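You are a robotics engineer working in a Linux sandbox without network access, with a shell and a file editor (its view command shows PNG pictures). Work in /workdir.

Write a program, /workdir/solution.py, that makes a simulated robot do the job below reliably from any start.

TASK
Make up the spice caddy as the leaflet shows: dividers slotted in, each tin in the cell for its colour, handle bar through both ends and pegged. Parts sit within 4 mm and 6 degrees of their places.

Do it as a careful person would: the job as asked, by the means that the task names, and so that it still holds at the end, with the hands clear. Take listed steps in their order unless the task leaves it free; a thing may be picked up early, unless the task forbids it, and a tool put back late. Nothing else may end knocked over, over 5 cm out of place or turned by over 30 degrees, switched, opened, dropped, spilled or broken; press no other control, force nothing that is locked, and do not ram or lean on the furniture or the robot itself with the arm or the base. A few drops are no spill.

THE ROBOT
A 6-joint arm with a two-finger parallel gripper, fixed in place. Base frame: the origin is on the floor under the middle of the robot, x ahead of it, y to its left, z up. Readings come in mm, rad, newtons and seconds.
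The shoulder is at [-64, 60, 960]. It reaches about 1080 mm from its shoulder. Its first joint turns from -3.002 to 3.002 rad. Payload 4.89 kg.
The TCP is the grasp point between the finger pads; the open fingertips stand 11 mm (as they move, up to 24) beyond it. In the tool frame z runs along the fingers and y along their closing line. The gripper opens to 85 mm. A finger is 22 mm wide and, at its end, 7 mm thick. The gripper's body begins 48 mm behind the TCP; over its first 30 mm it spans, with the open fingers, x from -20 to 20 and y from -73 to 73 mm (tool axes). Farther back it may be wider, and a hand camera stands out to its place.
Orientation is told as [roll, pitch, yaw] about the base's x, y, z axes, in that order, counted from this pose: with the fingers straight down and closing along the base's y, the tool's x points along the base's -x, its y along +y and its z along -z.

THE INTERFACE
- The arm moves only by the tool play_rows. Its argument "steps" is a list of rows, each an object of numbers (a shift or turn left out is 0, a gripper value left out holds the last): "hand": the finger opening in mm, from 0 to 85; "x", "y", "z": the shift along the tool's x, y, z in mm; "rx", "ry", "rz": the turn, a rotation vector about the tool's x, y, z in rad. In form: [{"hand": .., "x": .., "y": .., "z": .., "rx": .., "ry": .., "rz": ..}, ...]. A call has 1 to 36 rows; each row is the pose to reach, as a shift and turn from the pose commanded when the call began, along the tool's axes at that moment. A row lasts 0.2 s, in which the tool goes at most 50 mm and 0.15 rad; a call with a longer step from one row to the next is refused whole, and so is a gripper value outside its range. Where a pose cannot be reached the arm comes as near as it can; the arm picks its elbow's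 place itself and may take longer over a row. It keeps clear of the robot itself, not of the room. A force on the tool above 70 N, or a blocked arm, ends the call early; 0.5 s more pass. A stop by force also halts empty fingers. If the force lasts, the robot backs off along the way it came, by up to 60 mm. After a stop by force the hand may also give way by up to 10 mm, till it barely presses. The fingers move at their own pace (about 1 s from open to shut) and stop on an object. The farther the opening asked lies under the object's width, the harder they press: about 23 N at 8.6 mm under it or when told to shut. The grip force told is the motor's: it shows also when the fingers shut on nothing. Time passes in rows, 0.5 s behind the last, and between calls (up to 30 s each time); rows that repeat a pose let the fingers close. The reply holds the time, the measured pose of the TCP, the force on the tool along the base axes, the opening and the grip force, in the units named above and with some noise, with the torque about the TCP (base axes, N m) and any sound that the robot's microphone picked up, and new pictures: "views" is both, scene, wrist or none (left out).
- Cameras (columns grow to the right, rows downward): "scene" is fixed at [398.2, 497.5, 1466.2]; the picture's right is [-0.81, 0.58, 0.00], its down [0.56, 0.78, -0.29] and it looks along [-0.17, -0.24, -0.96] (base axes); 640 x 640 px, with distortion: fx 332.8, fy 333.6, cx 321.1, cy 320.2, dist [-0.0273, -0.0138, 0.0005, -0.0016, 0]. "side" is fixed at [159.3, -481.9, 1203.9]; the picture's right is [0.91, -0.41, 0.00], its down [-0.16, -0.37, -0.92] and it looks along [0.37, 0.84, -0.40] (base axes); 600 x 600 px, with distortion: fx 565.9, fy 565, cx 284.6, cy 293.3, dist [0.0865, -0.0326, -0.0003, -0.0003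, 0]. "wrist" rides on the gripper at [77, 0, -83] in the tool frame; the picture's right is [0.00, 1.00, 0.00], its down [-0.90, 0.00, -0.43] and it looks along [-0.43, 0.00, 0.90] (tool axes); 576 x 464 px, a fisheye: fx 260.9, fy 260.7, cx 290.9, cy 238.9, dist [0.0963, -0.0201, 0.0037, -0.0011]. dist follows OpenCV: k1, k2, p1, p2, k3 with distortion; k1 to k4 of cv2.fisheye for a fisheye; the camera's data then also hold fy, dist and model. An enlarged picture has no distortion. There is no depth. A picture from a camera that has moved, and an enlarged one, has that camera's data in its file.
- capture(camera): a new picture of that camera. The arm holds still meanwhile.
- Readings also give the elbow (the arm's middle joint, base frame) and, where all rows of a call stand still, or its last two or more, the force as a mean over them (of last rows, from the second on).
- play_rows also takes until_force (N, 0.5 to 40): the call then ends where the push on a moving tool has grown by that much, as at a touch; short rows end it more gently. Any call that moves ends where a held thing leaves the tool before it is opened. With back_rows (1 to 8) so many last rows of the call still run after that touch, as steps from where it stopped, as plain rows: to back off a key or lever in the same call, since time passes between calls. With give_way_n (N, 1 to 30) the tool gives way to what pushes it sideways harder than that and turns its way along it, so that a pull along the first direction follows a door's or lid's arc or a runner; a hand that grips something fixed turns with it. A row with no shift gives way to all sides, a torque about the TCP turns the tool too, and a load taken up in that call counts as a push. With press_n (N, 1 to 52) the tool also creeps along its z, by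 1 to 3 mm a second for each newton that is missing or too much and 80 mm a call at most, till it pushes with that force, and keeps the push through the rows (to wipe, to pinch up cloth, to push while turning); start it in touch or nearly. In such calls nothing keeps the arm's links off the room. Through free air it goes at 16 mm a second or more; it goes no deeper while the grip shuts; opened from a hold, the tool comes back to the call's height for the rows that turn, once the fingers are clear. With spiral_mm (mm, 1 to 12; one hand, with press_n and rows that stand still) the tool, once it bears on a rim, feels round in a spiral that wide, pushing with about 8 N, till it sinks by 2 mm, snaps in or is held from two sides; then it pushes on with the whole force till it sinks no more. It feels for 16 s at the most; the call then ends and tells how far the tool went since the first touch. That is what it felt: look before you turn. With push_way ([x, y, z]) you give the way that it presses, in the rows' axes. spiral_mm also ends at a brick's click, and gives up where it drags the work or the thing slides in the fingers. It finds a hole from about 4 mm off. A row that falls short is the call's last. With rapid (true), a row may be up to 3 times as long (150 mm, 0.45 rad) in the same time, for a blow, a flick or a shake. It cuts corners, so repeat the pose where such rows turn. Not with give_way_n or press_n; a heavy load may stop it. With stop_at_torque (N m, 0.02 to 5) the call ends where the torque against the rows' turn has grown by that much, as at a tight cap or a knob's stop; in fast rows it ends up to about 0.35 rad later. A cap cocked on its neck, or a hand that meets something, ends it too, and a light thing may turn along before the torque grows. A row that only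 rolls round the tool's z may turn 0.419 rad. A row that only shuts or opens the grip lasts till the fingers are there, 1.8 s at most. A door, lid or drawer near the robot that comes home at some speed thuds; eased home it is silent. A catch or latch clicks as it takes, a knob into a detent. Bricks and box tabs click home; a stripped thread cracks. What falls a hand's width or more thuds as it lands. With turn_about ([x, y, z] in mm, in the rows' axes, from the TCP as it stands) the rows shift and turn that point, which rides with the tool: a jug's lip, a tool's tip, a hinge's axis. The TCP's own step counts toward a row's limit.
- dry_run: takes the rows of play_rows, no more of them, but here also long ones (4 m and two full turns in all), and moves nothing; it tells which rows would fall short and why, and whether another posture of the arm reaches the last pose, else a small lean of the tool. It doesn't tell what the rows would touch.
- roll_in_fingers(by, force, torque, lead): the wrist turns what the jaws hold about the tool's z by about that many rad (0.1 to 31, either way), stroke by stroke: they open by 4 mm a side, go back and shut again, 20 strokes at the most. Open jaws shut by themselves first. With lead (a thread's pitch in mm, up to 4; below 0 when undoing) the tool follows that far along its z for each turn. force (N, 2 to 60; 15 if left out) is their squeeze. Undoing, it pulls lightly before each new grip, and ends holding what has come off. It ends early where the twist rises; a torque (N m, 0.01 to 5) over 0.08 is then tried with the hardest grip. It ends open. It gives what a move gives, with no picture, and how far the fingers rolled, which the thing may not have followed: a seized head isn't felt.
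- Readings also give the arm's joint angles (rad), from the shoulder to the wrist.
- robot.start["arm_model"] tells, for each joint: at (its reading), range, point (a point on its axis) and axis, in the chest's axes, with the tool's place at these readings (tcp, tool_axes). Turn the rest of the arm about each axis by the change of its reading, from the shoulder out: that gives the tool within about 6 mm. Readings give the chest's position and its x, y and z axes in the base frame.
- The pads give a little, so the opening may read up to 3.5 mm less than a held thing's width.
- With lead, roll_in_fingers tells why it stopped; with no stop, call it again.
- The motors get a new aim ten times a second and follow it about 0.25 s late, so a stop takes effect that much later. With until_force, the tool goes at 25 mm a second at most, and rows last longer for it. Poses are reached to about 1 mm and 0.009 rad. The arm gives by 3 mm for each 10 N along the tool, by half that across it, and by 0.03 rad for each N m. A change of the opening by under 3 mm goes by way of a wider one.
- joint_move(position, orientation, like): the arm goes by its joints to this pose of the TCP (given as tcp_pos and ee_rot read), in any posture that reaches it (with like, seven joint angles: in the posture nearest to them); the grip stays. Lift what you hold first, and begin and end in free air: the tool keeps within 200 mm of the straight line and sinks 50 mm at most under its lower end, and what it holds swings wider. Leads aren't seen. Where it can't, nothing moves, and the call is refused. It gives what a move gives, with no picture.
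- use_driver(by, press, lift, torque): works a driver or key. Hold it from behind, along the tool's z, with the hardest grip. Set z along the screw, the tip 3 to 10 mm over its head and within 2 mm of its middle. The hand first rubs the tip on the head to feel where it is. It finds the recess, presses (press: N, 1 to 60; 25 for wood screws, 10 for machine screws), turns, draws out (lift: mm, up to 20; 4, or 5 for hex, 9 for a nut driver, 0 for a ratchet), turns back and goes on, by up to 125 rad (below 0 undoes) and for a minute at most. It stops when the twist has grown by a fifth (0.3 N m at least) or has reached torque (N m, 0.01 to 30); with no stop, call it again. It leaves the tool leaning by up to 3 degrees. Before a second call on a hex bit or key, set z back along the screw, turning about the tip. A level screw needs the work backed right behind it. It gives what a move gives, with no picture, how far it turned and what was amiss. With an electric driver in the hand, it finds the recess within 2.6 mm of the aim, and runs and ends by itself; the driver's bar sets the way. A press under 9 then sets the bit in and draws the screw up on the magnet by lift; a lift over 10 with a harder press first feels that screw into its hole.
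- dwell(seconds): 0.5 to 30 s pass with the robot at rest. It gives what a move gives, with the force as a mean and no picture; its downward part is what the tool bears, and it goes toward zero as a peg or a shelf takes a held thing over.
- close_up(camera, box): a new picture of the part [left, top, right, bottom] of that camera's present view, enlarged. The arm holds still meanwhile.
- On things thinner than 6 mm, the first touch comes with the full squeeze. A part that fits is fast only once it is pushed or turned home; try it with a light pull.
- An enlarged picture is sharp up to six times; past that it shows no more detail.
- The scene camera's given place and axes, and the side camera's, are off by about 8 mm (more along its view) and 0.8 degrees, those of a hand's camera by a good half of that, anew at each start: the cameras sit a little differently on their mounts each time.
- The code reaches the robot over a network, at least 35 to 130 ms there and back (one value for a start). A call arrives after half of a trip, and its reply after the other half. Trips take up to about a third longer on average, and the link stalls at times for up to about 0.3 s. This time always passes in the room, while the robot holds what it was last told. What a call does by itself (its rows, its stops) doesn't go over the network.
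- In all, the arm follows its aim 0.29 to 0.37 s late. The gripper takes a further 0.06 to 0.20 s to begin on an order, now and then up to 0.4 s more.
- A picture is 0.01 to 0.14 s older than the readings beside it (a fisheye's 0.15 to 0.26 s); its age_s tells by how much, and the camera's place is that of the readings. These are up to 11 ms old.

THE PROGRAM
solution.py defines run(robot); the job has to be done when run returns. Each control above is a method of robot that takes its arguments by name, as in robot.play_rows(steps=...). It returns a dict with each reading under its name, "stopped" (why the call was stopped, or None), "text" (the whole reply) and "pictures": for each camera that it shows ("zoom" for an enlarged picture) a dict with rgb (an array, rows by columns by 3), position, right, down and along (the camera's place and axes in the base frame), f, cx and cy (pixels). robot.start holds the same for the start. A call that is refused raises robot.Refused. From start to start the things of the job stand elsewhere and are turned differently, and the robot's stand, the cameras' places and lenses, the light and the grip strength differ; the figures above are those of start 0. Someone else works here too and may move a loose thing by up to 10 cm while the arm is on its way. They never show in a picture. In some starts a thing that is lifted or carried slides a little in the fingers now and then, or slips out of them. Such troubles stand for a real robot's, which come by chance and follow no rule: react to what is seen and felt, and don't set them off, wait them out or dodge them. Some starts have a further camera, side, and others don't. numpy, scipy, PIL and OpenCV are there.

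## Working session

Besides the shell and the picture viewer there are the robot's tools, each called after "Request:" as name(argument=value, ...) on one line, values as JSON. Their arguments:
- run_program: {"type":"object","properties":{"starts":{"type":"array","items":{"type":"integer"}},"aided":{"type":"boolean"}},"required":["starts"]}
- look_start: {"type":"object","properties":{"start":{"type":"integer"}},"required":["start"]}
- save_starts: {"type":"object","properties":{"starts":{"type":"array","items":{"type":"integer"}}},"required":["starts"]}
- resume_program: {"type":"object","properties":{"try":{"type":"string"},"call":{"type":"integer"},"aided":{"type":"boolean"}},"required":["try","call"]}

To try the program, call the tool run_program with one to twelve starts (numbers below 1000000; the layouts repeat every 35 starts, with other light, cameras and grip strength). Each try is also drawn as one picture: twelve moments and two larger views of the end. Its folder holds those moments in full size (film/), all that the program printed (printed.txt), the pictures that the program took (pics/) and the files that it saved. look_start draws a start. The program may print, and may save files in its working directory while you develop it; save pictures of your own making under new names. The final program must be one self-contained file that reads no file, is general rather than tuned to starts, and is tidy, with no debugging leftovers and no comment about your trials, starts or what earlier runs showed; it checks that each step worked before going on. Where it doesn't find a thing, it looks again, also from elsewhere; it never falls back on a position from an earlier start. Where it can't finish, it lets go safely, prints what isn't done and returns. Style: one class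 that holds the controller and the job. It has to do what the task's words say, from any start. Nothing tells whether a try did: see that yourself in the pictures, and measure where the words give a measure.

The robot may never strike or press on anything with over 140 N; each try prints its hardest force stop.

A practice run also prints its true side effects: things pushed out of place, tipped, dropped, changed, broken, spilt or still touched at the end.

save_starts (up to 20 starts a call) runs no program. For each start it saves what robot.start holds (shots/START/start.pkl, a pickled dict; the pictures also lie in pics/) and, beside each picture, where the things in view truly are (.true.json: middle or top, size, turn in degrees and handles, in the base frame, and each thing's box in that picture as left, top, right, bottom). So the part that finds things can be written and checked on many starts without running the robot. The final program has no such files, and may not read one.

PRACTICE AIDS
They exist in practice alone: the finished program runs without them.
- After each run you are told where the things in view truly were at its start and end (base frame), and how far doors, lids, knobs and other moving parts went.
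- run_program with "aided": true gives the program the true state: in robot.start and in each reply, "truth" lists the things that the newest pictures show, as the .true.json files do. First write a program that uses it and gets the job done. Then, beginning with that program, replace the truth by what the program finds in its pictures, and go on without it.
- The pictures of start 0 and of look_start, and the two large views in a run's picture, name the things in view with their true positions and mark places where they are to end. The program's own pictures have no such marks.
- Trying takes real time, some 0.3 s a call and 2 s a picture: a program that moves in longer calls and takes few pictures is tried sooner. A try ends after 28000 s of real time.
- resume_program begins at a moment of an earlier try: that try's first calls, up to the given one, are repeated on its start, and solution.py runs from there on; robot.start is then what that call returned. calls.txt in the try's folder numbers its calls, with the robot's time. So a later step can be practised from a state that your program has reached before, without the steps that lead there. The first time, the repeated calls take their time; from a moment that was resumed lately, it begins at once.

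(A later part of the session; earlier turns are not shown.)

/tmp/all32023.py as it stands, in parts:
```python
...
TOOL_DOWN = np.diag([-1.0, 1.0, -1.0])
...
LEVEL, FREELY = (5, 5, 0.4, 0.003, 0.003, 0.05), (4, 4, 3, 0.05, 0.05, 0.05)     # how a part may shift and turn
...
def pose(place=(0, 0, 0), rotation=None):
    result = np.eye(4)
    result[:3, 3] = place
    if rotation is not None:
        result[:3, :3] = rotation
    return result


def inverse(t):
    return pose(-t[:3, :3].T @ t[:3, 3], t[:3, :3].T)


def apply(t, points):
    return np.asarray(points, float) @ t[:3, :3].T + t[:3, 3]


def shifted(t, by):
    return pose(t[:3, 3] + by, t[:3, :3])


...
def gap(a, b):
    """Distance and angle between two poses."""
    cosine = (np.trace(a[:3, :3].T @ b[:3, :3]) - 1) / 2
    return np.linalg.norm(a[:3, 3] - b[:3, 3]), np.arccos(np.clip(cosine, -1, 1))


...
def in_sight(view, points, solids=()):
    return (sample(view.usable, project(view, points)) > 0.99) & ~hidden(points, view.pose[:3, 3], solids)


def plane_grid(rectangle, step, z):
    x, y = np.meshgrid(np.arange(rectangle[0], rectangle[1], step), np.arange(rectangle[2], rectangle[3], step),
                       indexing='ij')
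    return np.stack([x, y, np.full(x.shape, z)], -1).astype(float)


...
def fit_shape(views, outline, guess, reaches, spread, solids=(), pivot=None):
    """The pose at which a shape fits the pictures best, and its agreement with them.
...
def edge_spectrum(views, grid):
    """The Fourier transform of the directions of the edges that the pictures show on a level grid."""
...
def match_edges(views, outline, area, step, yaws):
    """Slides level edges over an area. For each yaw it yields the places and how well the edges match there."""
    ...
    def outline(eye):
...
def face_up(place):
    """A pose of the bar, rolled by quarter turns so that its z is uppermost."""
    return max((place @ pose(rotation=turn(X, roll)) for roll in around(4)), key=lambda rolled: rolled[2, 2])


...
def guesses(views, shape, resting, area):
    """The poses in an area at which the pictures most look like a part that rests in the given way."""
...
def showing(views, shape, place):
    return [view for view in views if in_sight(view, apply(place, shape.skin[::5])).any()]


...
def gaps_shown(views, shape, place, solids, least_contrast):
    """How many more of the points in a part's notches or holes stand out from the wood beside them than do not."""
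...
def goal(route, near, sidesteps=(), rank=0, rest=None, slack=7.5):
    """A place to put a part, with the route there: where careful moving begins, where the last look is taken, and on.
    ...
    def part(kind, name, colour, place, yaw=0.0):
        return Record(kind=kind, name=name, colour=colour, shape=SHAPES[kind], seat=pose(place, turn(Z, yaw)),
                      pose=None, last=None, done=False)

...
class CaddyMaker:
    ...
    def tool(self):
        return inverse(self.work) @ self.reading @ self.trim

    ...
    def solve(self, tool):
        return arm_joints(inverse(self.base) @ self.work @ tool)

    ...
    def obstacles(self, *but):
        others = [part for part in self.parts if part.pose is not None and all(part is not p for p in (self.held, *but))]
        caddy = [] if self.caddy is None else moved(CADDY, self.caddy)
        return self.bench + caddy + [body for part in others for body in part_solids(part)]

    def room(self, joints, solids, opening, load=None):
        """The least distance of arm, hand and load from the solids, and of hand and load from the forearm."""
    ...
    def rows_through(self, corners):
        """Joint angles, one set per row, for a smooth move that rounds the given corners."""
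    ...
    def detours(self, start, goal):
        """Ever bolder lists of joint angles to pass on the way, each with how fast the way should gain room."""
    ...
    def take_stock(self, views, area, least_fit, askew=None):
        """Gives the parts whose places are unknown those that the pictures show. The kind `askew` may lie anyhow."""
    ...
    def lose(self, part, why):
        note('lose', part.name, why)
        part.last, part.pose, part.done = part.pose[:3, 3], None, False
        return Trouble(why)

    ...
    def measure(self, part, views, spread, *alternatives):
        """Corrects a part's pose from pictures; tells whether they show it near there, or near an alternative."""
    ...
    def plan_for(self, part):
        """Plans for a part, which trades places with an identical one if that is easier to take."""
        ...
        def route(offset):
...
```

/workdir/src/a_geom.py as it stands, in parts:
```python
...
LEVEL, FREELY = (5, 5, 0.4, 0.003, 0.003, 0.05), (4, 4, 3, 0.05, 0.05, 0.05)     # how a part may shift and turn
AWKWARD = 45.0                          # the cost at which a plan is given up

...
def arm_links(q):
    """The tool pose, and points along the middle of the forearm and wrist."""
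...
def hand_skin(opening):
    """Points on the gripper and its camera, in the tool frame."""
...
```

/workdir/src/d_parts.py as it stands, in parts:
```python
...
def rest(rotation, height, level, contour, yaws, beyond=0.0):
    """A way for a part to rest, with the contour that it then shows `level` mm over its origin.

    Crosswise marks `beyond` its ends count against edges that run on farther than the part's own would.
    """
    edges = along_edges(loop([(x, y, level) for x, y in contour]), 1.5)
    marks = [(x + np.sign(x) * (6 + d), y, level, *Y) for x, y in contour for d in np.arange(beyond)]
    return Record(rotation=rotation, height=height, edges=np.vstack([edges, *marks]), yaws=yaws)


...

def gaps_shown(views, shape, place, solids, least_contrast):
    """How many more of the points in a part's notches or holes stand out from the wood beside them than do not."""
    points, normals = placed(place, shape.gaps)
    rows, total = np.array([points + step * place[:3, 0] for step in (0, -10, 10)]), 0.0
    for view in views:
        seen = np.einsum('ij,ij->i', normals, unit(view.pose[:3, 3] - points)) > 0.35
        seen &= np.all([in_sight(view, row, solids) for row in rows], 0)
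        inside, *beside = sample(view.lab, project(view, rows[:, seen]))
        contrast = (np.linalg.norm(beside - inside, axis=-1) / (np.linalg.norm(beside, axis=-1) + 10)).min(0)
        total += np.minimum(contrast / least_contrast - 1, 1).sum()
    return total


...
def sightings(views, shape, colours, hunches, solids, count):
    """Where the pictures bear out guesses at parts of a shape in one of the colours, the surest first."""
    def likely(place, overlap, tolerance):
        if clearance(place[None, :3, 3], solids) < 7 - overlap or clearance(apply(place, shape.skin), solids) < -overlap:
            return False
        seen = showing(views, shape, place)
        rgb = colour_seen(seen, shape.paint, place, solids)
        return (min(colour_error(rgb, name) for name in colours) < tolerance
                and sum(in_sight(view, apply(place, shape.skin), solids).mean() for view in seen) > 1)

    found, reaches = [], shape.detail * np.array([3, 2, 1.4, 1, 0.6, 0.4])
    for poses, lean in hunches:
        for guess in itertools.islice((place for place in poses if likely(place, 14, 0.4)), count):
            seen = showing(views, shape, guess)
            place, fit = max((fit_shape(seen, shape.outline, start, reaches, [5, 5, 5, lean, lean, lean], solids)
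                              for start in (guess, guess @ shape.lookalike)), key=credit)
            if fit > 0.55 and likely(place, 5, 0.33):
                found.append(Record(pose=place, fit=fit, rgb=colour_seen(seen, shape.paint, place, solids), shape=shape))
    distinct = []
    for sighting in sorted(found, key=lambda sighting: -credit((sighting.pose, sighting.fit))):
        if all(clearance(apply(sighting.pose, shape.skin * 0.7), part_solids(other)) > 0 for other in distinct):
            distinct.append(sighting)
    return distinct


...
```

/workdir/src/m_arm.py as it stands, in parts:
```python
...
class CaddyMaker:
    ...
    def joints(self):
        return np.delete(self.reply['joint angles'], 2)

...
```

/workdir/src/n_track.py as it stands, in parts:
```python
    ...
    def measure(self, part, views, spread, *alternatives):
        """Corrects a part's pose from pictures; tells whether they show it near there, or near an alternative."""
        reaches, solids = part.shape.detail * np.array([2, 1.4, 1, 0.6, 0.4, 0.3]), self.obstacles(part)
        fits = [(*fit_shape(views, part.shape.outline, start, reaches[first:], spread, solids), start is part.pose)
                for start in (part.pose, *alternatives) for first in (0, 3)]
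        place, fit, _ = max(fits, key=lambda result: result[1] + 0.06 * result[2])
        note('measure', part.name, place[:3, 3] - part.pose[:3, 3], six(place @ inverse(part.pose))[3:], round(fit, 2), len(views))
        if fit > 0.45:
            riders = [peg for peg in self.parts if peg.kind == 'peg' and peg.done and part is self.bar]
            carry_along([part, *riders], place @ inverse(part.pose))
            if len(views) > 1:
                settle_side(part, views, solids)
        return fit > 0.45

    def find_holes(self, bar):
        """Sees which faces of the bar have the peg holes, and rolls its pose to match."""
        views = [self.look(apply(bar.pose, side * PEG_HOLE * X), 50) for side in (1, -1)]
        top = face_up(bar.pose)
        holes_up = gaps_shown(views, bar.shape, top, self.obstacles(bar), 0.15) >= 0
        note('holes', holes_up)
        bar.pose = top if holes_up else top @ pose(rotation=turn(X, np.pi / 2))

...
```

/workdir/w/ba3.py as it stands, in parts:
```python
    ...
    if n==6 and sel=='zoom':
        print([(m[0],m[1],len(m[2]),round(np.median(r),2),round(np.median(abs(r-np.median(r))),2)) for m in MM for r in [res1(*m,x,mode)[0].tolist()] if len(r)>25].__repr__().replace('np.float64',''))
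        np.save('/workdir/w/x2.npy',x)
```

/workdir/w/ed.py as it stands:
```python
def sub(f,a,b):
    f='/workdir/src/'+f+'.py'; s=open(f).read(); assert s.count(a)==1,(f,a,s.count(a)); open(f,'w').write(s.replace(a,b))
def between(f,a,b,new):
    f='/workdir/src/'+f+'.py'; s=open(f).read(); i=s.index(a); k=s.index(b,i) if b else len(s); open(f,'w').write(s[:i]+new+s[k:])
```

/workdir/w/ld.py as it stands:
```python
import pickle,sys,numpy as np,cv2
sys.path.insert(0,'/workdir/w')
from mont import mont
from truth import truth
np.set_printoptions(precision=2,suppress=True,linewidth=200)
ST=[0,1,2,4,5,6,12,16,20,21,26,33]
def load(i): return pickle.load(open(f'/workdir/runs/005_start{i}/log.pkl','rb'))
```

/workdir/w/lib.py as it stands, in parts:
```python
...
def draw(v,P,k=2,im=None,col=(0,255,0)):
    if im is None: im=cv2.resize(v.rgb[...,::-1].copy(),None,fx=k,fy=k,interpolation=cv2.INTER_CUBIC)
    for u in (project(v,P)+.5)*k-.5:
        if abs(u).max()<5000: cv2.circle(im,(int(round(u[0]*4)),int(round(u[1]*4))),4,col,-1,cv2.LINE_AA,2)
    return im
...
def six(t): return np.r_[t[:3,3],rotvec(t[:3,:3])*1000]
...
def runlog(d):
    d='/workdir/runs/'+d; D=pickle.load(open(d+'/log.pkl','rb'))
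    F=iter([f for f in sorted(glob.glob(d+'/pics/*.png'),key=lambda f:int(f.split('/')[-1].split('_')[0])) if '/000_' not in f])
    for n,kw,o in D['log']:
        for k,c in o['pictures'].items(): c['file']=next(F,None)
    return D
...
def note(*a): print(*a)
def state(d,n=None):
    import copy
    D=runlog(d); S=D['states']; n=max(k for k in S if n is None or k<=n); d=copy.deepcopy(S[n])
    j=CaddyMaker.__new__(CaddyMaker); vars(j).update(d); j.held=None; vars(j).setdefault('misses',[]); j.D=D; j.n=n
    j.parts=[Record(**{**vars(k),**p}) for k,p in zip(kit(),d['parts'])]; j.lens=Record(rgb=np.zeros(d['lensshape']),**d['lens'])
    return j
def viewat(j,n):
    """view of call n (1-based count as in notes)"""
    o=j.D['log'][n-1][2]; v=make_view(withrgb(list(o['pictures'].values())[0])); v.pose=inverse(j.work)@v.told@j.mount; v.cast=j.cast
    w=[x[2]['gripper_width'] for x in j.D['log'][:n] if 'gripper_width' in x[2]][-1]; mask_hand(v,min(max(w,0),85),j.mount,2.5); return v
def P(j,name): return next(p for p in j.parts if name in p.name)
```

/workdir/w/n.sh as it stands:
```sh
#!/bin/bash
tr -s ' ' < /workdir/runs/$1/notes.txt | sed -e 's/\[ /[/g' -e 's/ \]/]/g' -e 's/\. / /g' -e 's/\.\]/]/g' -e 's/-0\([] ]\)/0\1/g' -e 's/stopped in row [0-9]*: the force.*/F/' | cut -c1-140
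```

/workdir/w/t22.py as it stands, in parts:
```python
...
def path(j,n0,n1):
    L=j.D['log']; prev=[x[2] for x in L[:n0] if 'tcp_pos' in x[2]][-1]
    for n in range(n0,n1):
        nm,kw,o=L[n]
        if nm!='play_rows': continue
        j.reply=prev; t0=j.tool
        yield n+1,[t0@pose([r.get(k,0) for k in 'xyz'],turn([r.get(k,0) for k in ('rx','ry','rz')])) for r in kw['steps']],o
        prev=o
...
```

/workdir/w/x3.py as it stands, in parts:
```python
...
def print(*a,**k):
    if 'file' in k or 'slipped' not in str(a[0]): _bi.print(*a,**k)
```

```bash
cd /workdir; w/n.sh 034_start105 | awk '/holes/{f=1} f' | grep -v " tin " | head -22 | cut -c1-120; echo; w/n.sh 034_start110 | awk '/plan green/{f=1} f' | grep -v "in hand\|loose" | head -9 | cut -c1-130; echo;  w/n.sh 034_start127 | awk '/plan pink/{f=1} f' | grep -v "in hand\|loose" | head -9 | cut -c1-130; echo; w/n.sh 034_start125 | grep "peg" | grep -v "in hand\|loose\|measure" | cut -c1-130
```

```text
[347] holes False
[347] plan handle bar 15.6 hold [-70 22.3 0 -1570.8 0 0] 32 to 2 [0 0 170]
[349] measure handle bar [0.4 0 -0.2] [0.4 0 1] 0.77 1
[351] grasp handle bar [-0.2 0.2 -0.6 2.3 -4.2 1.7] 16.1 [-0.1 0.2 1.8]
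[354] in hand handle bar 0.51 slid [0 1.9] 0.52 16.1
[354] loose [0 0 0.6 0 -3.7 -0.6] 0.55 
[355] guide [-0.1 -0.2 1.1 0.4 -0.3 -0.4] [-0.4 0.2 0] True
[356] in hand handle bar 0.52 slid [0 2] 0.54 16.1
[356] loose [0.1 0 0.5 0 -9 2.5] 0.57 
[357] guide [0 -1 -1 -1.6 -13.1 5.1] [-0.1 0.2 1.7] True
[364] caddy [-0.2 0 0.1 0 0 0.1] 0.9
[364] measure handle bar [0.3 0.1 -0.8] [7.7 0.9 -4.3] 0.79 3
[364] seated? handle bar [0 -0.4 29.1] [-0.4 -0.1]
[364] seated? handle bar [0 -0.4 29.1] [-0.4 -0.1]
[368] holes False
[368] plan handle bar 6.9 hold [24 18.8 0 -1570.8 0 0] 32 to 2 [-0.2 0 169.9]
[370] measure handle bar [0.2 0 0] [0.1 0 0.2] 0.93 1
[372] grasp handle bar [0.4 -0.4 -0.9 -5.1 1.7 -0.2] 15.9 [-0.4 -0.6 -0.1]
[375] in hand handle bar 0.73 slid [0 2] 0.83 15.9
[375] loose [0 0.1 1.4 0 -2.1 -0.3] 0.83 SLID
[376] guide [0.1 -0.6 0.4 -1.5 -2.5 -2.5] [-0.7 -0.2 -0.6] True
[377] in hand handle bar 0.79 slid [0 1.9] 0.68 15.9

[165] plan green tin 19.3 hold [-9.2 0 -32.6 0 -2260.8 0] 60 to 2 [-120 0 21.7]
[167] measure green tin [-1.5 0.1 0.3] [0 -2.7 -3.7] 0.94 1
[169] grasp green tin [-1 1.1 0 0.1 0.8 1.3] 42.7 [0.3 -0.5 0.3]
[173] guide [0.4 0.2 0.5 3 0.7 -2.4] [-0.6 1.3 -1.1] True
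[175] guide [-0.7 -0.8 0.3 1 -6.5 -0.4] [-0.4 0.6 0.4] False
[178] measure green tin [2.7 -0.1 0.5] [6.8 -0.5 -1.2] 0.94 1
[182] caddy [0.2 0 0.1 0 0 1.1] 0.86
[182] measure green tin [2.8 0.5 0.6] [0.3 -0.1 -6.5] 0.92 3
[182] plan green tin 11.7 hold [12 0 0 0 1570.8 0] 52 to 2 [-40 240 21.7]

[186] plan pink tin 12.7 hold [-11.7 0 -2.7 0 -1800.8 0] 60 to 2 [0 240 21.7]
[188] measure pink tin [-0.1 -0.1 0.4] [-0.1 -1.2 1.5] 0.93 1
[190] grasp pink tin [-0.2 0.4 -0.7 -5.9 1 -0.8] 42.6 [0.1 -0.1 -0.6]
[194] guide [0.3 0.1 0.4 0 1.1 2.6] [0.7 -0.3 -0.4] True
[196] guide [-0.5 -0.2 -0.1 1.4 -1.6 2.5] [1 0.2 1] False
[199] measure pink tin [-0.8 2.8 0.7] [-1.4 4.2 0.3] 0.94 1
[203] caddy [-0.3 -0.5 0.7 0 0 0.9] 0.94
[203] measure pink tin [-1.2 2.7 0.1] [-4.9 18 2.3] 0.85 3
[203] plan pink tin 9.0 hold [13 0 38.5 0 1050 0] 60 to 1 [0 240 40]

[51] found right peg [-109.1 -170.1 31.9] [0 0 1] 0.94 0.04 3
[51] found left peg [126.6 244.9 31.7] [0 0 1] 0.9 0.04 3
[313] lose left peg it has moved
[313] found left peg [163 232.2 -2.8] [0.9 -0.5 0] 0.81 0.12 1
[422] plan right peg 4.9 hold [4 0 19.3 0 0 0] 30 to 0 [-0.8 -170.6 156.5]
[426] grasp right peg [-0.2 0.1 -0.3 -0.3 -4.8 -3.5] 14.0 [0 -0.1 -0.3]
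[430] lose right peg it slipped out of the fingers
[430] TROUBLE right peg it slipped out of the fingers
[430] search right peg [-44.9 -172.8 248.4]
[436] found right peg [-83.2 -173.4 31.9] [0 0 1] 0.89 0.08 1
[436] plan right peg 5.2 hold [4 0 19.3 0 0 0] 30 to 0 [-0.5 -170.9 156]
[440] grasp right peg [0.4 -0.6 -0.3 5.2 -0.5 -4.5] 14.0 [-0.2 -0.4 0.2]
[451] seated? right peg [-0.6 0.3 0.1] [-0.1 0.1]
[451] TROUBLE left peg no way to take it was found
[463] seated? right peg [-0.5 -0.4 -1] [0.4 1]
[463] TROUBLE left peg no way to take it was found
[475] seated? right peg [-0.6 0.1 -0.6] [-0.4 1.9]
[475] TROUBLE left peg no way to take it was found
[487] seated? right peg [-0.7 0.1 -0.6] [0 1.3]
[487] STOPPED the step with the peg could not be finished
```

```bash
cd /workdir/w; ./n.sh 034_start125 | grep "plan\|found\|TROUBLE" | awk -F'[][]' '$2>160 && $2<320' | cut -c1-110; cat > t40.py <<'E'
from lib import *
ims=[]
for n0,ns in ((347,(345,347)),(368,(366,368))):
    j=state('034_start105',n0); b=j.bar
    for n in ns:
        v=viewat(j,n); top=face_up(b.pose); pts=apply(top,b.shape.gaps[:,:3])
        print(gaps_shown([v],b.shape,top,j.obstacles(b),0.15))
        ims.append(cv2.resize(draw(v,np.vstack([pts+s*top[:3,0] for s in (0,10,-10)]),1),(300,300)))
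cv2.imwrite('a.png',np.hstack(ims))
E
python3 t40.py
```

```text
[166] plan green tin 0.1 hold [0 0 38 0 0 0] 60 to 0 [29.4 58.7 58.3]
[181] plan pink tin 0.0 hold [0 0 38 0 0 0] 60 to 0 [29.4 0.7 58.5]
[196] plan white tin 0.0 hold [0 0 38 0 0 0] 60 to 0 [29.8 -58 58.4]
[211] plan blue tin 0.1 hold [0 0 38 0 0 0] 60 to 0 [29.7 -116 58.2]
[219] TROUBLE blue tin it slipped out of the fingers
[225] found blue tin [-109.5 -304.9 22.7] [0.6 -0.8 0] 0.9 0.3 1
[225] plan blue tin 7.2 hold [-8.7 0 33 0 -1050 0] 60 to 1 [0 260 40]
[239] plan blue tin 0.1 hold [0 0 38 0 0 0] 60 to 0 [30.3 -115.8 57.8]
[254] plan red tin 3.9 hold [0 0 38 0 0 0] 60 to 0 [-30 116.2 57.8]
[269] plan yellow tin 0.1 hold [0 0 38 0 0 0] 60 to 0 [-29.9 58.2 58.1]
[284] plan purple tin 0.0 hold [0 0 38 0 0 0] 60 to 0 [-29.8 0.2 58.1]
[299] plan orange tin 6.7 hold [-8.7 0 33 0 -1050 0] 60 to 1 [0 -260 40]
[307] TROUBLE orange tin it slipped out of the fingers
[313] found orange tin [179.5 310.9 11.8] [1 -0.1 0] 0.84 0.12 1
[313] found left peg [163 232.2 -2.8] [0.9 -0.5 0] 0.81 0.12 1
[313] plan orange tin 10.0 hold [12 0 0 0 1570.8 0] 60 to 2 [0 -260 21.7]
-7.0161347
-6.690293
-7.462115
-0.9342794
```

View /workdir/w/a.png

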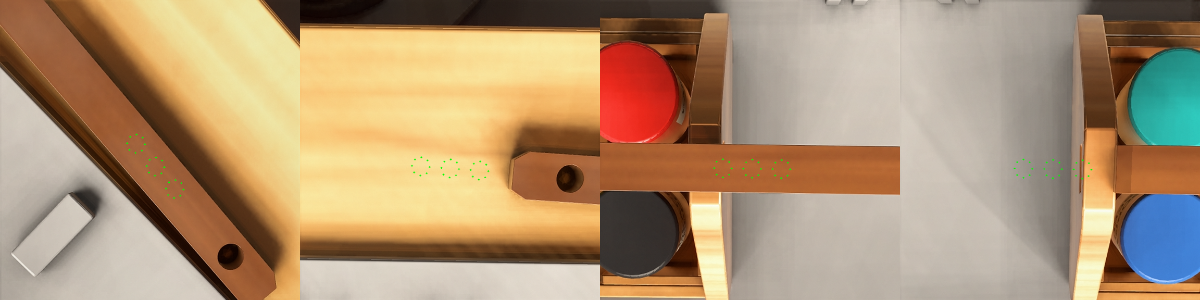

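```bash
cd /workdir/w; ./n.sh 034_start105 | grep "handle bar" | head -3; cat > t43.py <<'E'
from lib import *
j=state('034_start105',51); b=j.bar
V=[viewat(j,k) for k in range(4,52) if j.D['log'][k-1][2]['pictures']]
p0=b.pose; b.pose=None
for p in j.parts:
    if p.kind!='tin': p.pose=None
S=j.obstacles()
for r in b.shape.rests: print([g[:3,3] for g in guesses(V,b.shape,r,np.array([-290, 300, -560, 560]))[:8]])
seen=showing(V,b.shape,p0)
print([ (d,round(fit_shape(seen,b.shape.outline,p0@pose(d*X),[4,2.4,1.6],[2,2,2,.01,.01,.01],S)[1],2)) for d in range(-60,61,15)])
ims=[cv2.resize(draw(v,apply(p0,b.shape.outline(apply(inverse(p0),v.pose[:3,3]))[:,:3]),1),(400,400)) for v in sorted(seen,key=lambda v:-in_sight(v,apply(p0,b.shape.skin)).mean())[:3]]
cv2.imwrite('a.png',np.hstack(ims))
E
python3 t43.py | sed 's/array//g;s/np.float64//g'
```

```text
[51] search handle bar None
[75] found handle bar [-222.6 -52.2 -1.7] [0 0 1] 0.79 0.11 1
[347] plan handle bar 15.6 hold [-70 22.3 0 -1570.8 0 0] 32 to 2 [0 0 170]
[([-113.,  -11.,    8.]), ([-129.,    1.,    8.]), ([-89.,  13.,   8.]), ([-73., -27.,   8.]), ([-213.,  -19.,   -2.]), ([-69.,  25.,   8.]), ([-233.,   17.,   -2.]), ([-201.,   17.,   -2.])]
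[([-113.,  -11.,   18.]), ([-125.,    1.,   18.]), ([-69.,  21.,  18.]), ([-73., -27.,  18.]), ([-81.,  17.,  18.]), ([-209.,  -19.,    8.]), ([-229.,   21.,    8.]), ([-197.,   17.,    8.])]Traceback (most recent call last):
  File "/workdir/w/t43.py", line 9, in <module>
    seen=showing(V,b.shape,p0)
  File "/tmp/all32392.py", line 897, in showing
    return [view for view in views if in_sight(view, apply(place, shape.skin[::5])).any()]
                                                     ~~~~~^^^^^^^^^^^^^^^^^^^^^^^^
  File "/tmp/all32392.py", line 94, in apply
    return np.asarray(points, float) @ t[:3, :3].T + t[:3, 3]
                                       ~^^^^^^^^
TypeError: 'NoneType' object is not subscriptable
```

View /workdir/w/a.png

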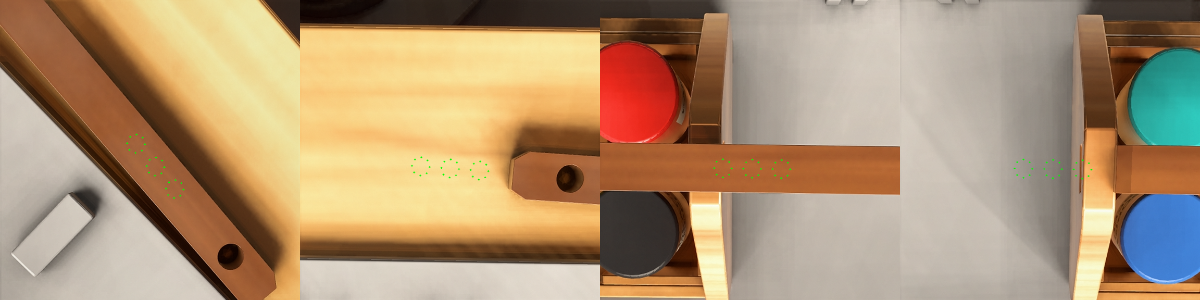

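```bash
cd /workdir/w; sed -i 's/^p0=b.pose/p0=pose((-220,-11,-2),turn(Z,np.radians(87)))/; s/^for r in b.shape.rests.*/for g in guesses(V,b.shape,b.shape.rests[0],np.array([-290, 300, -560, 560]))[:14]:\n    if g[0,3]<-200: q,f=fit_shape(showing(V,b.shape,g),b.shape.outline,g,4*np.array([3,2,1.4,1,.6,.4]),[5,5,5,.03,.03,.03],S); print(six(g),six(q),f)/' t43.py;  python3 t43.py | sed 's/array//g;s/np.float64//g'
```

```text
[-213.   -19.    -2.     0.     0.  1712.2] [-210.5  -25.1   -0.1  -21.1  -16.1 1681.8] 0.2571902654867257
[-233.    17.    -2.     0.     0.  1303.8] [-229.9   26.    -0.9    0.5  -33.8 1320. ] 0.19885057471264367
[-201.    17.    -2.     0.     0.  1476.5] [-200.6   21.6    0.6 -107.6 -128.  1500.5] 0.4194128220491312
[-233.   -95.    -2.     0.     0.  1303.8] [-231.7  -91.    -1.1   -9.2  -56.  1302.8] 0.22339246119733924
[-237.  -123.    -2.     0.     0.  1303.8] [-234.9 -120.4    0.5  -30.1    9.8 1324. ] 0.2143574297188755
[-205.  109.   -2.    0.    0. 1665.] [-205.5  110.3    1.5  -83.1  -45.2 1647.3] 0.23171987641606592
[(-60, (0.75)), (-45, (0.77)), (-30, (0.8)), (-15, (0.84)), (0, (0.96)), (15, (0.84)), (30, (0.81)), (45, (0.78)), (60, (0.76))]
```

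View /workdir/w/a.png

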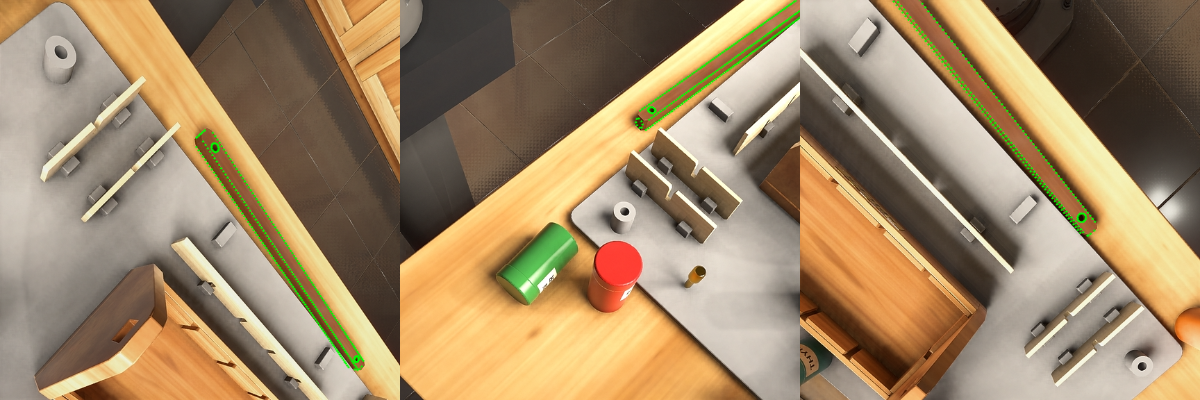

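```bash
cd /workdir/w; cat > t44.py <<'E'
from lib import *
j=state('034_start105',51); b=j.bar
V=[viewat(j,k) for k in range(4,52) if j.D['log'][k-1][2]['pictures']]
r=b.shape.rests[0]; area=np.array([-290, 300, -560, 560]); rim=abs(r.edges[:, :2]).max() * np.array([-1, 1, -1, 1])
for E in (r.edges,r.edges[:-280]):
  for yaw,grid,score in match_edges(V,E+[0,0,-2,0,0,0],area+rim,4,np.radians([86.4,87.3])):
    i,k=np.unravel_index(np.linalg.norm(grid-[-220,-11,0],axis=-1).argmin(),score.shape); print(score[i-3:i+4,k]*100, score[i,k-20:k+21:4]*100)
g=plane_grid(area+rim,2,6.); e=fft.ifft2(edge_spectrum(V,g)); cv2.imwrite('a.png',cv2.resize(np.uint8(np.clip(128+200*e.real,0,255))[50:150,100:320],None,fx=4,fy=4))
E
python3 t44.py
```

```text
[20.3 14.1 18.5 26.9 22.6 15.8 17. ] [12.7 15.5 17.3 19.5 23.4 26.9 23.5 21.4 20.  18.2 15.4]
[21.1 14.3 18.1 27.  21.  14.7 17.9] [10.6 13.8 17.3 20.5 24.1 27.  23.1 20.  17.6 15.9 13.8]
[46.1 38.2 44.9 57.  48.  35.2 36.3] [37.3 41.4 45.7 49.6 53.3 57.  52.3 49.3 46.  43.  39.7]
[47.  37.3 43.5 57.6 47.8 35.7 39.3] [38.7 42.3 46.9 50.9 54.2 57.6 52.4 48.9 45.3 42.5 40. ]
```

View /workdir/w/a.png

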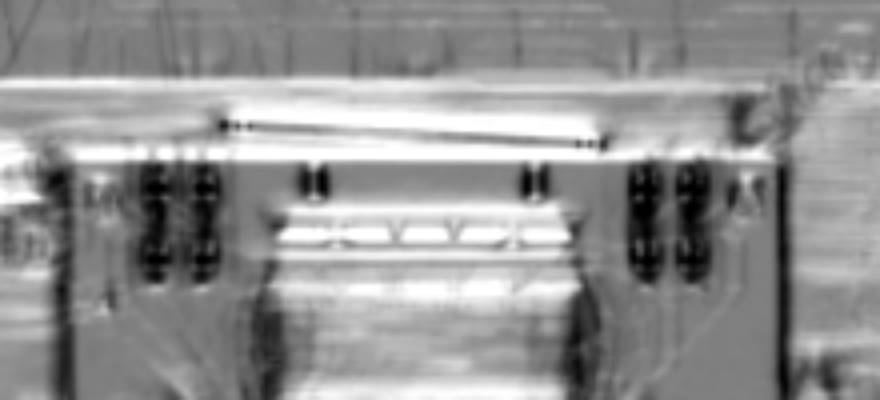

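```bash
cd /workdir/w; cat > e.py <<'E'
from ed import *
sub('d_parts',"for d in np.arange(beyond)]","for d in np.arange(0, beyond, 2)]")
sub('d_parts','''def gaps_shown(''','''def slid_home(views, shape, result, spread, solids):
    """A long part's sides fit anywhere along its line: this slides a fitted pose to where the ends fit too."""
    best, length = result, np.ptp(shape.skin[:, 0])
    if length > 100 and 0.45 < result[1] < 0.88:
        for step in np.repeat([length / 8, -length / 8, 14, -14], 2):
            other = fit_shape(views, shape.outline, best[0] @ pose(step * X), shape.detail * REACHES, spread, solids)
            best = max(best, other, key=lambda option: option[1])
    return best if best[1] > result[1] + 0.06 else result


def gaps_shown(''')
sub('d_parts',"""    found, reaches = [], shape.detail * np.array([3, 2, 1.4, 1, 0.6, 0.4])
""","""    found = []
""")
sub('d_parts',"""            seen = showing(views, shape, guess)
            place, fit = max((fit_shape(seen, shape.outline, start, reaches, [5, 5, 5, lean, lean, lean], solids)
                              for start in (guess, guess @ shape.lookalike)), key=credit)
""","""            seen, spread = showing(views, shape, guess), [5, 5, 5, lean, lean, lean]
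            fits = [fit_shape(seen, shape.outline, start, shape.detail * REACHES, spread, solids)
                    for start in (guess, guess @ shape.lookalike)]
            place, fit = slid_home(seen, shape, max(fits, key=credit), spread, solids)
""")
sub('a_geom',"AWKWARD = 45.0 ","REACHES = np.array([3, 2, 1.4, 1, 0.6, 0.4])     # how far a fit looks for edges, round by round, in details' sizes\nAWKWARD = 45.0 ")
sub('n_track',"""        note('measure', part.name""","""        if len(views) > 1 and not part.done:
            place, fit = slid_home(views, part.shape, (place, fit), spread, solids)
        note('measure', part.name""")
sub('n_track',"""X), 50) for side in (1, -1)]
""","""X), 70) for side in (1, -1)]
        if not self.measure(bar, views, LEVEL):
            raise self.lose(bar, 'it is no longer where it was')
""")
E
python3 e.py; cat > t45.py <<'E'
from lib import *
import lib,sys
lib.note=lambda *a:0
from multiprocessing import Pool
def one(d):
    try: j=state(d,51)
    except Exception: return
    old=[p.pose for p in j.parts]
    V=[viewat(j,k) for k in range(4,52) if j.D['log'][k-1][2]['pictures']]
    for p in j.parts: p.pose=None
    j.take_stock(V,np.array([-290, 300, -560, 560]),0.55)
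    bad=[(p.name,None if p.pose is None else p.pose[:3,3],None if o is None else o[:3,3]) for p,o in zip(j.parts,old) if p.pose is None or o is None or gap(p.pose,o)[0]>1.5]
    print(d,bad,flush=True)
ds=sorted(os.path.basename(d) for r in sys.argv[1:] for d in glob.glob(f'/workdir/runs/{r}*'))
Pool(2).map(one,ds,1)
E
(python3 t45.py 024 031 034 > t45.out 2>&1 &) ; cat > t46.py <<'E'
from lib import *
np.set_printoptions(precision=2)
for d,n,name in (('034_start110',182,'green'),('034_start127',203,'pink')):
    j=state(d,n); p=P(j,name); pl=j.plan_for(p)
    a=j.solve(shifted(pl.pick.tool,40*Z)); b=j.solve(pl.goal.route[0]@pl.pick.way.tool); h=j.solve(pl.pick.tool@pose(-70*Z))
    print(d,'now',j.joints,'hover',h,'\n lift',a,'goal',b)
    os.system(f"./n.sh {d} | awk -F'[][]' '$2>{n}' | grep -v 'in hand\\|loose' | head -7")
E
python3 t46.py; ./n.sh 034_start110 | grep -B6 -m1 "stopped: None"; ./n.sh 034_start105 | grep -B3 -m1 "cannot be"
```

```text
[184] measure green tin [0 0.7 0.6] [-1.1 0.1 -0.8] 0.83 1
[186] grasp green tin [-1.2 -0.2 -0.6 -4.3 -0.8 1.8] 42.9 [-0.1 -0.3 -0.3]
[190] guide [-0.1 0.3 -0.5 1.1 -0.7 -0.4] [-2 0.3 -1.1] True
[192] guide [1.3 1.1 -0.2 2 -1.6 -0.3] [0.4 -0.2 0.9] False
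[195] measure green tin [3.1 1 0.8] [2.1 0.7 3.5] 0.8 1
[199] caddy [0.4 -0.2 0.3 0 0 0.6] 0.68
[199] measure green tin [3.6 0.4 0.2] [-3.4 -0.6 -1] 0.83 3
[205] measure pink tin [0.7 -0.1 0.7] [0.5 -1.5 -3.7] 0.87 1
[207] grasp pink tin [-0.2 -0.3 -0.3 -4.1 -1 -2.9] 44.5 [0.5 -0.3 -0.4]
[211] guide [0.9 -0.5 0.7 -3 1.6 -0.9] [0.5 -0.4 -0.1] True
[213] guide [-0.9 -0.2 -0.4 -3.9 -2.6 -1.8] [0.6 -0.3 2.3] True
[216] measure pink tin [0.3 -0.6 -0.3] [0.3 -0.8 -7.7] 0.86 1
[216] TROUBLE pink tin no clear way was found
[216] plan pink tin 8.8 hold [13 0 38.5 0 1050 0] 60 to 1 [0 240 40]
034_start110 now [-0.79  0.29  1.86  2.29  1.28 -1.54] hover [-0.71  0.45  1.89  2.51  1.45  0.95] 
 lift [-0.69  0.52  1.87  2.56  1.45  0.96] goal [-0.25  0.6   1.64  2.24  1.57  1.  ]
034_start127 now [ 0.85  0.61  1.58  2.66  1.67 -1.49] hover [0.96 0.81 1.39 2.52 2.01 0.5 ] 
 lift [0.92 0.87 1.34 2.55 2.   0.46] goal [ 1.04  1.09  0.92  2.    2.62 -1.57]
[380] seated? red tin [0.8 0.1 0.3] [0.2 -0.2]
[380] seated? yellow tin [-0.1 0.3 -0.5] [0.4 0]
[380] seated? purple tin [0.4 -0.3 -0.2] [0.5 0]
[380] seated? orange tin [0.8 0.1 -0.1] [0.2 0.3]
[380] seated? teal tin [1.5 0.7 0.7] [0.6 -0.4]
[380] plan green tin 7.7 hold [-4.3 0 37 0 -450 0] 60 to 1 [0 260 40]
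[382] TROUBLE green tin a move was stopped: None
[613] measure left peg [0.6 -0.5 -1.4] [10.4 19.8 -0.2] 0.9 3
[643] measure right peg [0 0.5 0.2] [-20.6 2.3 0] 0.9 3
[657] found handle bar [336.6 -603.4 -73.5] [0 0.1 -1] 0.74 0.09 1
[657] TROUBLE handle bar a place cannot be looked at
```

```bash
cd /workdir/w; cat > t46.py <<'E'
from lib import *
np.set_printoptions(precision=2)
for d,n,name in (('034_start110',199,'green'),('034_start127',203,'pink')):
    j=state(d,n); p=P(j,name); pl=j.plan_for(p)
    a=j.solve(shifted(pl.pick.tool,40*Z)); b=j.solve(pl.goal.route[0]@pl.pick.way.tool)
    print(d,'lift',a,'goal',b,six(pl.pick.way.tool@pose(rotation=TOOL_DOWN)))
    j.held=p; j.in_hand=inverse(pl.pick.way.tool); S=j.obstacles(); load=apply(j.in_hand,p.shape.skin)
    for k,(v,c) in zip(range(12),j.detours(a,b)):
        if k in (0,4,8,10):
            rows=j.rows_through([a,*v,b]); print([round(j.room(q,S,44,load)) for q in rows]); print('   self',[round(j.room(q,[],44,load)) for q in rows])
D=j.D
for n in range(378,386):
    name,kw,o=runlog('034_start110')['log'][n-1]
    if 'steps' in kw: print(n,len(kw['steps']),o['text'][:200].replace('\n',' '),o['joint angles'])
E
python3 t46.py; cat t45.out
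```

```text
034_start110 lift [ 0.11  0.8   1.75  2.77  2.53 -1.96] goal [-0.65  0.63  1.33  1.94  0.97 -1.6 ] [  -5.63    0.     36.23    0.   -600.      0.  ]
[17, 11, 2, -3, -9, -17, -21, -21, -23, -22, -20, -20, -20, -18, -10, 2, 15, 29, 30]
   self [21, 24, 30, 30, 30, 30, 30, 30, 30, 30, 30, 30, 30, 30, 30, 30, 30, 30, 30]
[20, 20, 20, 20, 20, 20, 20, 20, 26, 30, 11, -4, -3, -6, -6, -5, -5, 1, 11, 24, 30, 30, 30, 30, 30, 30, 30]
   self [20, 20, 20, 20, 20, 20, 20, 20, 26, 30, 30, 30, 30, 30, 30, 30, 30, 30, 30, 30, 30, 30, 30, 30, 30, 30, 30]
[20, 19, 20, 20, 20, 20, 20, 20, 20, 20, 20, 23, 29, 30, 30, 30, 30, 30, 30, 30, 30, 30, 30, 30, 30, 30, 30, 30, 30, 30, 30, 30, 30, 30]
   self [20, 20, 20, 20, 20, 20, 20, 20, 20, 20, 20, 23, 29, 30, 30, 30, 30, 30, 30, 30, 30, 30, 30, 30, 30, 30, 30, 30, 30, 30, 30, 30, 30, 30]
[20, 18, 20, 20, 20, 20, 20, 20, 20, 20, 20, 20, 20, 26, 30, 30, 30, 30, 30, 30, 30, 30, 30, 30, 30, 30, 30, 30, 30, 30, 30, 30, 30, 30, 30, 30, 30]
   self [20, 20, 20, 20, 20, 20, 20, 20, 20, 20, 20, 20, 20, 26, 30, 30, 30, 30, 30, 30, 30, 30, 30, 30, 30, 30, 30, 30, 30, 30, 30, 30, 30, 30, 30, 30, 30]
034_start127 lift [0.92 0.87 1.34 2.55 2.   0.46] goal [ 1.04  1.09  0.92  2.    2.62 -1.57] [  12.99    0.     38.45    0.   1050.      0.  ]
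[17, 16, 18, 20, 24, 30, 30, 29, 22, 13, 6, 0, -3, -6, -9, -11, -9, -4, 3, 11, 18, 17, 15, 15]
   self [30, 30, 30, 30, 30, 30, 30, 30, 22, 13, 6, 0, -3, -6, -9, -11, -9, -4, 3, 11, 18, 17, 15, 15]
[17, 19, 22, 27, 30, 30, 30, 30, 30, 30, 30, 25, 16, 8, 2, -2, -5, -9, -11, -9, -5, 2, 10, 18, 16, 15, 15, 15, 15]
   self [30, 30, 30, 30, 30, 30, 30, 30, 30, 30, 30, 25, 16, 8, 2, -2, -5, -9, -11, -9, -5, 2, 10, 18, 16, 15, 15, 15, 15]
[18, 20, 25, 30, 30, 30, 30, 30, 30, 30, 30, 30, 30, 30, 30, 21, 12, 5, -1, -3, -6, -10, -10, -8, -2, 5, 14, 18, 15, 15, 15, 15, 15, 15, 15, 15]
   self [30, 30, 30, 30, 30, 30, 30, 30, 30, 30, 30, 30, 30, 30, 30, 21, 12, 5, -1, -3, -6, -10, -10, -8, -2, 5, 14, 18, 15, 15, 15, 15, 15, 15, 15, 15]
[18, 21, 26, 30, 30, 30, 30, 30, 30, 30, 30, 30, 30, 30, 30, 30, 30, 26, 17, 8, 2, -2, -5, -9, -11, -9, -5, 2, 10, 18, 16, 15, 15, 15, 15, 15, 15, 15, 15, 15, 15]
   self [30, 30, 30, 30, 30, 30, 30, 30, 30, 30, 30, 30, 30, 30, 30, 30, 30, 26, 17, 8, 2, -2, -5, -9, -11, -9, -5, 2, 10, 18, 16, 15, 15, 15, 15, 15, 15, 15, 15, 15, 15]
379 13 time: 845.1 tcp_pos: [684.9, -291.5, 1061.6] ee_rot: [0.249, -0.239, -1.576] force: [0.0, -0.6, 0.5] mean force: [-0.14, -0.25, -0.04] moment: [0.02, 0.03, 0.0] gripper_width: 52.1 grip_force: 0.1 joi [-0.616, 0.304, 0.0, 1.55, 2.194, 1.618, 0.923]
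381 36 time: 870.8 tcp_pos: [750.0, -3.0, 966.3] ee_rot: [-0.424, 0.986, 1.473] force: [1.0, -0.2, 0.0] moment: [0.01, 0.0, -0.01] gripper_width: 59.7 grip_force: 0.0 joint angles: [0.091, 0.616, 0.0, 1.696, [0.091, 0.616, 0.0, 1.696, 2.793, 2.538, -1.869]
382 8 time: 872.1 tcp_pos: [726.0, 36.9, 878.9] ee_rot: [-0.11, 1.068, 1.768] force: [-1.1, -0.6, 0.7] moment: [0.0, 0.01, -0.01] gripper_width: 59.7 grip_force: 0.1 joint angles: [0.169, 0.744, 0.0, 1.719, [0.169, 0.744, 0.0, 1.719, 2.735, 2.621, -1.822]
383 8 time: 877.6 tcp_pos: [725.8, 37.0, 877.7] ee_rot: [-0.11, 1.068, 1.768] force: [0.8, 0.7, -0.2] moment: [0.01, 0.01, -0.01] gripper_width: 59.7 grip_force: 0.1 joint angles: [0.169, 0.745, 0.0, 1.719, [0.169, 0.745, 0.0, 1.719, 2.737, 2.621, -1.822]
384 8 time: 882.9 tcp_pos: [725.8, 37.0, 877.7] ee_rot: [-0.11, 1.068, 1.768] force: [0.2, 0.3, 0.6] moment: [0.01, -0.01, 0.02] gripper_width: 59.7 grip_force: 0.0 joint angles: [0.169, 0.745, 0.0, 1.719,  [0.169, 0.745, 0.0, 1.719, 2.737, 2.62, -1.822]
385 8 time: 888.2 tcp_pos: [725.8, 37.0, 877.7] ee_rot: [-0.11, 1.068, 1.768] force: [0.0, -0.5, 0.4] moment: [-0.02, 0.0, 0.02] gripper_width: 59.7 grip_force: 0.1 joint angles: [0.169, 0.745, 0.0, 1.719,  [0.169, 0.745, 0.0, 1.719, 2.737, 2.62, -1.822]
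```

```bash
cd /workdir/w; sed -n 155,226p ../src/a_geom.py; cat > t46.py <<'E'
from lib import *
np.set_printoptions(precision=2)
def selfroom(q,w):
    tool,sp=arm_links(q); sk=hand_skin(round(max(0,min(w,85)))); d=cdist(apply(tool,sk),sp[0][6:]); i,k=np.unravel_index(d.argmin(),d.shape); return round(d.min()-66),sk[i],k
R=[]
for d in sorted(glob.glob('/workdir/runs/0[23]*')):
    try: D=runlog(d.split('/')[-1])
    except Exception: continue
    seen=0
    for n,(name,kw,o) in enumerate(D['log']):
        if 'joint angles' not in o: continue
        q=np.delete(o['joint angles'],2); bad='out of reach' in o['text']
        if bad and not seen: print(d[-12:],n+1,q,selfroom(q,o['gripper_width']),o['text'][-170:].split('\n')[-1]); seen=1
        if not bad and q[4]>2: R.append((selfroom(q,o['gripper_width']),q,d[-12:],n))
R.sort(key=lambda r:r[0][0]); s=set()
for r in R:
    if r[2] not in s and len(s)<10: s.add(r[2]); print(r)
E
python3 t46.py | sed 's/array//g;s/np.int64//g'; cat t45.out
```

```text
# ---------------------------------------------------------------- the arm, about its first axis

def arm_joints(tool):
    """Joint angles (elbow up) for a tool pose, or None where it is out of comfortable reach."""
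    wrist = tool[:3, 3] - TOOL_LENGTH * tool[:3, 2]
    radius = np.hypot(wrist[0], wrist[1])
    if radius < 240:
        return None
    pan = np.arctan2(wrist[1], wrist[0]) - np.arcsin(WRIST_SIDE / radius)
    n = turn(Z, -pan) @ tool[:3, :3] @ TOOL_DOWN
    pitch, lean, roll = np.arctan2(n[0, 2], n[2, 2]), np.arcsin(np.clip(n[1, 2], -1, 1)), np.arctan2(n[1, 0], n[1, 1])
    ahead = np.sqrt(radius ** 2 - WRIST_SIDE ** 2) - WRIST_AHEAD * np.cos(pitch)
    up = wrist[2] + WRIST_AHEAD * np.sin(pitch)
    cosine = (ahead ** 2 + up ** 2 - UPPER_ARM ** 2 - FOREARM ** 2) / (2 * UPPER_ARM * FOREARM)
    if abs(cosine) > 1:
        return None
    elbow = np.arccos(cosine)
    shoulder = np.arctan2(ahead, up) - np.arctan2(FOREARM * np.sin(elbow), UPPER_ARM + FOREARM * cosine)
    q = np.array([pan, shoulder, elbow, shoulder + elbow - pitch, np.pi / 2 + lean, -roll])
    return q if np.all(q > JOINT_LOW) and np.all(q < JOINT_HIGH) else None


def arm_links(q):
    """The tool pose, and points along the middle of the forearm and wrist."""
    pan = turn(Z, q[0])
    pitch = q[1] + q[2] - q[3]
    elbow = UPPER_ARM * np.array([np.sin(q[1]), 0, np.cos(q[1])])
    first = elbow + FOREARM * np.array([np.sin(q[1] + q[2]), 0, np.cos(q[1] + q[2])])
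    second = first + WRIST_SIDE * Y
    third = second + WRIST_AHEAD * np.array([np.cos(pitch), 0, -np.sin(pitch)])
    rotation = turn(Y, pitch) @ turn(X, np.pi / 2 - q[4]) @ turn(Z, -q[5]) @ TOOL_DOWN
    spines = [np.linspace(elbow, first, 18) + 8 * Y, np.linspace(first, second, 9),
              np.vstack([np.linspace(1.15 * second - 0.15 * third, third, 6),
                         np.linspace(third - 15 * rotation[:, 2], third + 55 * rotation[:, 2], 4)])]
    return pose(pan @ (third + TOOL_LENGTH * rotation[:, 2]), pan @ rotation), [spine @ pan.T for spine in spines]


def fingertip(opening):
    """How far the fingertips stand beyond the TCP."""
    return np.sqrt(57.15 ** 2 - (opening / 2 - 5.7) ** 2) - 32.8


def box_skin(low, high, step):
    """Points on the faces of a box."""
    ticks = [np.linspace(a, b, int(np.ceil(abs(b - a) / step)) + 1) for a, b in zip(low, high)]
    points = np.stack(np.meshgrid(*ticks), -1).reshape(-1, 3)
    return points[(np.isclose(points, low) | np.isclose(points, high)).any(1)]


def round_skin(sections, step):
    """Points on the sides of a stack of cylinders."""
    return np.array([radius * heading(a) + z * Z for low, high, radius in sections
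                     for z in np.linspace(low, high, int(np.ceil((high - low) / step)) + 1)
                     for a in around(max(6, int(6.3 * radius / step)))])


@lru_cache(maxsize=None)
def hand_skin(opening):
    """Points on the gripper and its camera, in the tool frame."""
    tip, y = fingertip(opening), opening / 2
    knuckle = np.array([0, 60 + 0.12 * opening, -60 - 0.2 * opening])
    link = [np.array([x, y + 27, tip - 47]) * (1 - s) + (knuckle + x * X) * s
            for x in (-14, 0, 14) for s in np.linspace(0, 1.15, 6)]
    finger = np.vstack([box_skin((-11, y, tip - 37), (11, y + 7, tip), 7.5),
                        box_skin((-7, y + 13, tip - 37), (7, y + 13, tip - 6), 8),
                        box_skin((-14, y + 2, tip - 52), (14, y + 26, tip - 39), 14), link])
    camera = apply(CAMERA, box_skin((-14, -14, -27), (14, 14, 2), 15))
    return np.vstack([finger, finger * [1, -1, 1], camera, [(48, 0, -103), (60, 0, -98)],
                      box_skin((-20, -36, -82), (20, 36, -48), 18), round_skin([(-190, -86, 38)], 20),
                      box_skin((-53, -13, -110), (-30, 13, -74), 13)])

/024_start81 8 [-1.98  0.62  1.07  1.35  1.19  0.16] (86, ([  15.79,  -34.57, -190.  ]), (11)) chest axes: [[1.0, -0.0002, 0.0], [0.0002, 1.0, 0.0], [0.0, 0.0, 1.0]]
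/024_start87 8 [-1.98  0.63  1.05  1.34  1.19  0.16] (87, ([  15.79,  -34.57, -190.  ]), (11)) chest axes: [[1.0, -0.0002, 0.0], [0.0002, 1.0, 0.0], [0.0, 0.0, 1.0]]
/031_start90 285 [-1.87  0.43  2.72  3.79  1.38  2.16] (77, ([ -36.46,  -10.71, -190.  ]), (11)) chest axes: [[1.0, 0.0, 0.0], [0.0, 1.0, 0.0], [0.0, 0.0, 1.0]]
034_start110 382 [ 0.17  0.74  1.72  2.73  2.62 -1.82] (7, ([ 14.  ,  68.73, -78.59]), (11)) chest axes: [[1.0, 0.0, 0.0], [0.0, 1.0, 0.0], [0.0, 0.0, 1.0]]
((-11, ([ 101.24,   14.  , -100.36]), (11)), ([ 0.56,  0.69,  1.87,  2.06,  2.42, -0.91]), '/024_start85', 480)
((3, ([ 14.  , -68.73, -78.59]), (11)), ([1.18, 1.04, 2.  , 3.85, 2.67, 0.7 ]), 's/020_start4', 152)
((3, ([ 14.  , -68.73, -78.59]), (11)), ([1.18, 1.03, 2.01, 3.83, 2.67, 0.72]), '/024_start74', 139)
((7, ([ 101.24,  -14.  , -100.36]), (11)), ([-0.1 ,  1.08,  0.98,  1.32,  2.25, -0.58]), '034_start122', 257)
((9, ([ 101.24,   14.  , -100.36]), (11)), ([ 0.5 ,  0.94,  0.62,  1.47,  2.24, -1.01]), '/020_start12', 295)
((9, ([  75.96,   14.  , -112.4 ]), (11)), ([-0.17,  0.88,  1.33,  2.04,  2.61, -1.38]), '/031_start90', 317)
((9, ([ 101.24,   14.  , -100.36]), (11)), ([ 0.81,  0.5 ,  2.17,  3.65,  2.28, -1.14]), '034_start105', 484)
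((10, ([ 101.24,   14.  , -100.36]), (11)), ([ 0.06,  1.04,  0.76,  1.52,  2.28, -1.16]), '034_start110', 262)
((13, ([ 101.24,   14.  , -100.36]), (11)), ([-0.94,  0.81,  0.82,  1.19,  2.2 , -0.91]), '/024_start87', 124)
((17, ([ 101.24,   -0.  , -100.36]), (11)), ([ 1.16,  1.26,  0.44,  1.62,  2.17, -0.85]), '/024_start79', 164)
```

```bash
cd /workdir/w; python3 - <<'E'
from lib import *
o=runlog('034_start110')['log'][381][2]; print([l for l in o['text'].split('\n') if 'reach' in l])
E
cat t20.py; cat t45.out
```

```text
["out of reach, approached as far as the arm can: row 3 (row 3: the arm would meet the robot's body; short by 24.0 mm and 0.052 rad)"]
from t12 import *
from multiprocessing import Pool
def one(i):
    j=setup(i); out=[]; t=time.time()
    for p in j.parts:
        if p.kind not in('tin','bar'): continue
        ly=p.pose[2,2]<.5; Q=p.pose
        for f in [pose(),END_FOR_END][:1+ly]:
            p.pose=Q@f; a=j.plan_for(p)
            if a is None or a.cost>13:
                o=a and f'{a.cost:.0f}/r{a.goal.rank}'
                if not a:
                    for q in j.parts:
                        if q is not p and q.pose is not None and gap(q.pose,p.pose)[0]<200 and not q.done:
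                            with supposing(q,None): x=j.plan_for(p)
                            if x: o=f'without {q.colour} {x.cost:.0f}'; break
                out.append(f"{p.colour}{'-LY'*int(ly)} {o};")
        p.pose=p.seat; p.done=True
    return ' '.join(map(str,(i,f'{time.time()-t:.0f}s',*out)))
if __name__=='__main__':
    print(' | '.join(Pool(2).map(one,[int(x) for x in sys.argv[1:]] or range(35),1)))
```

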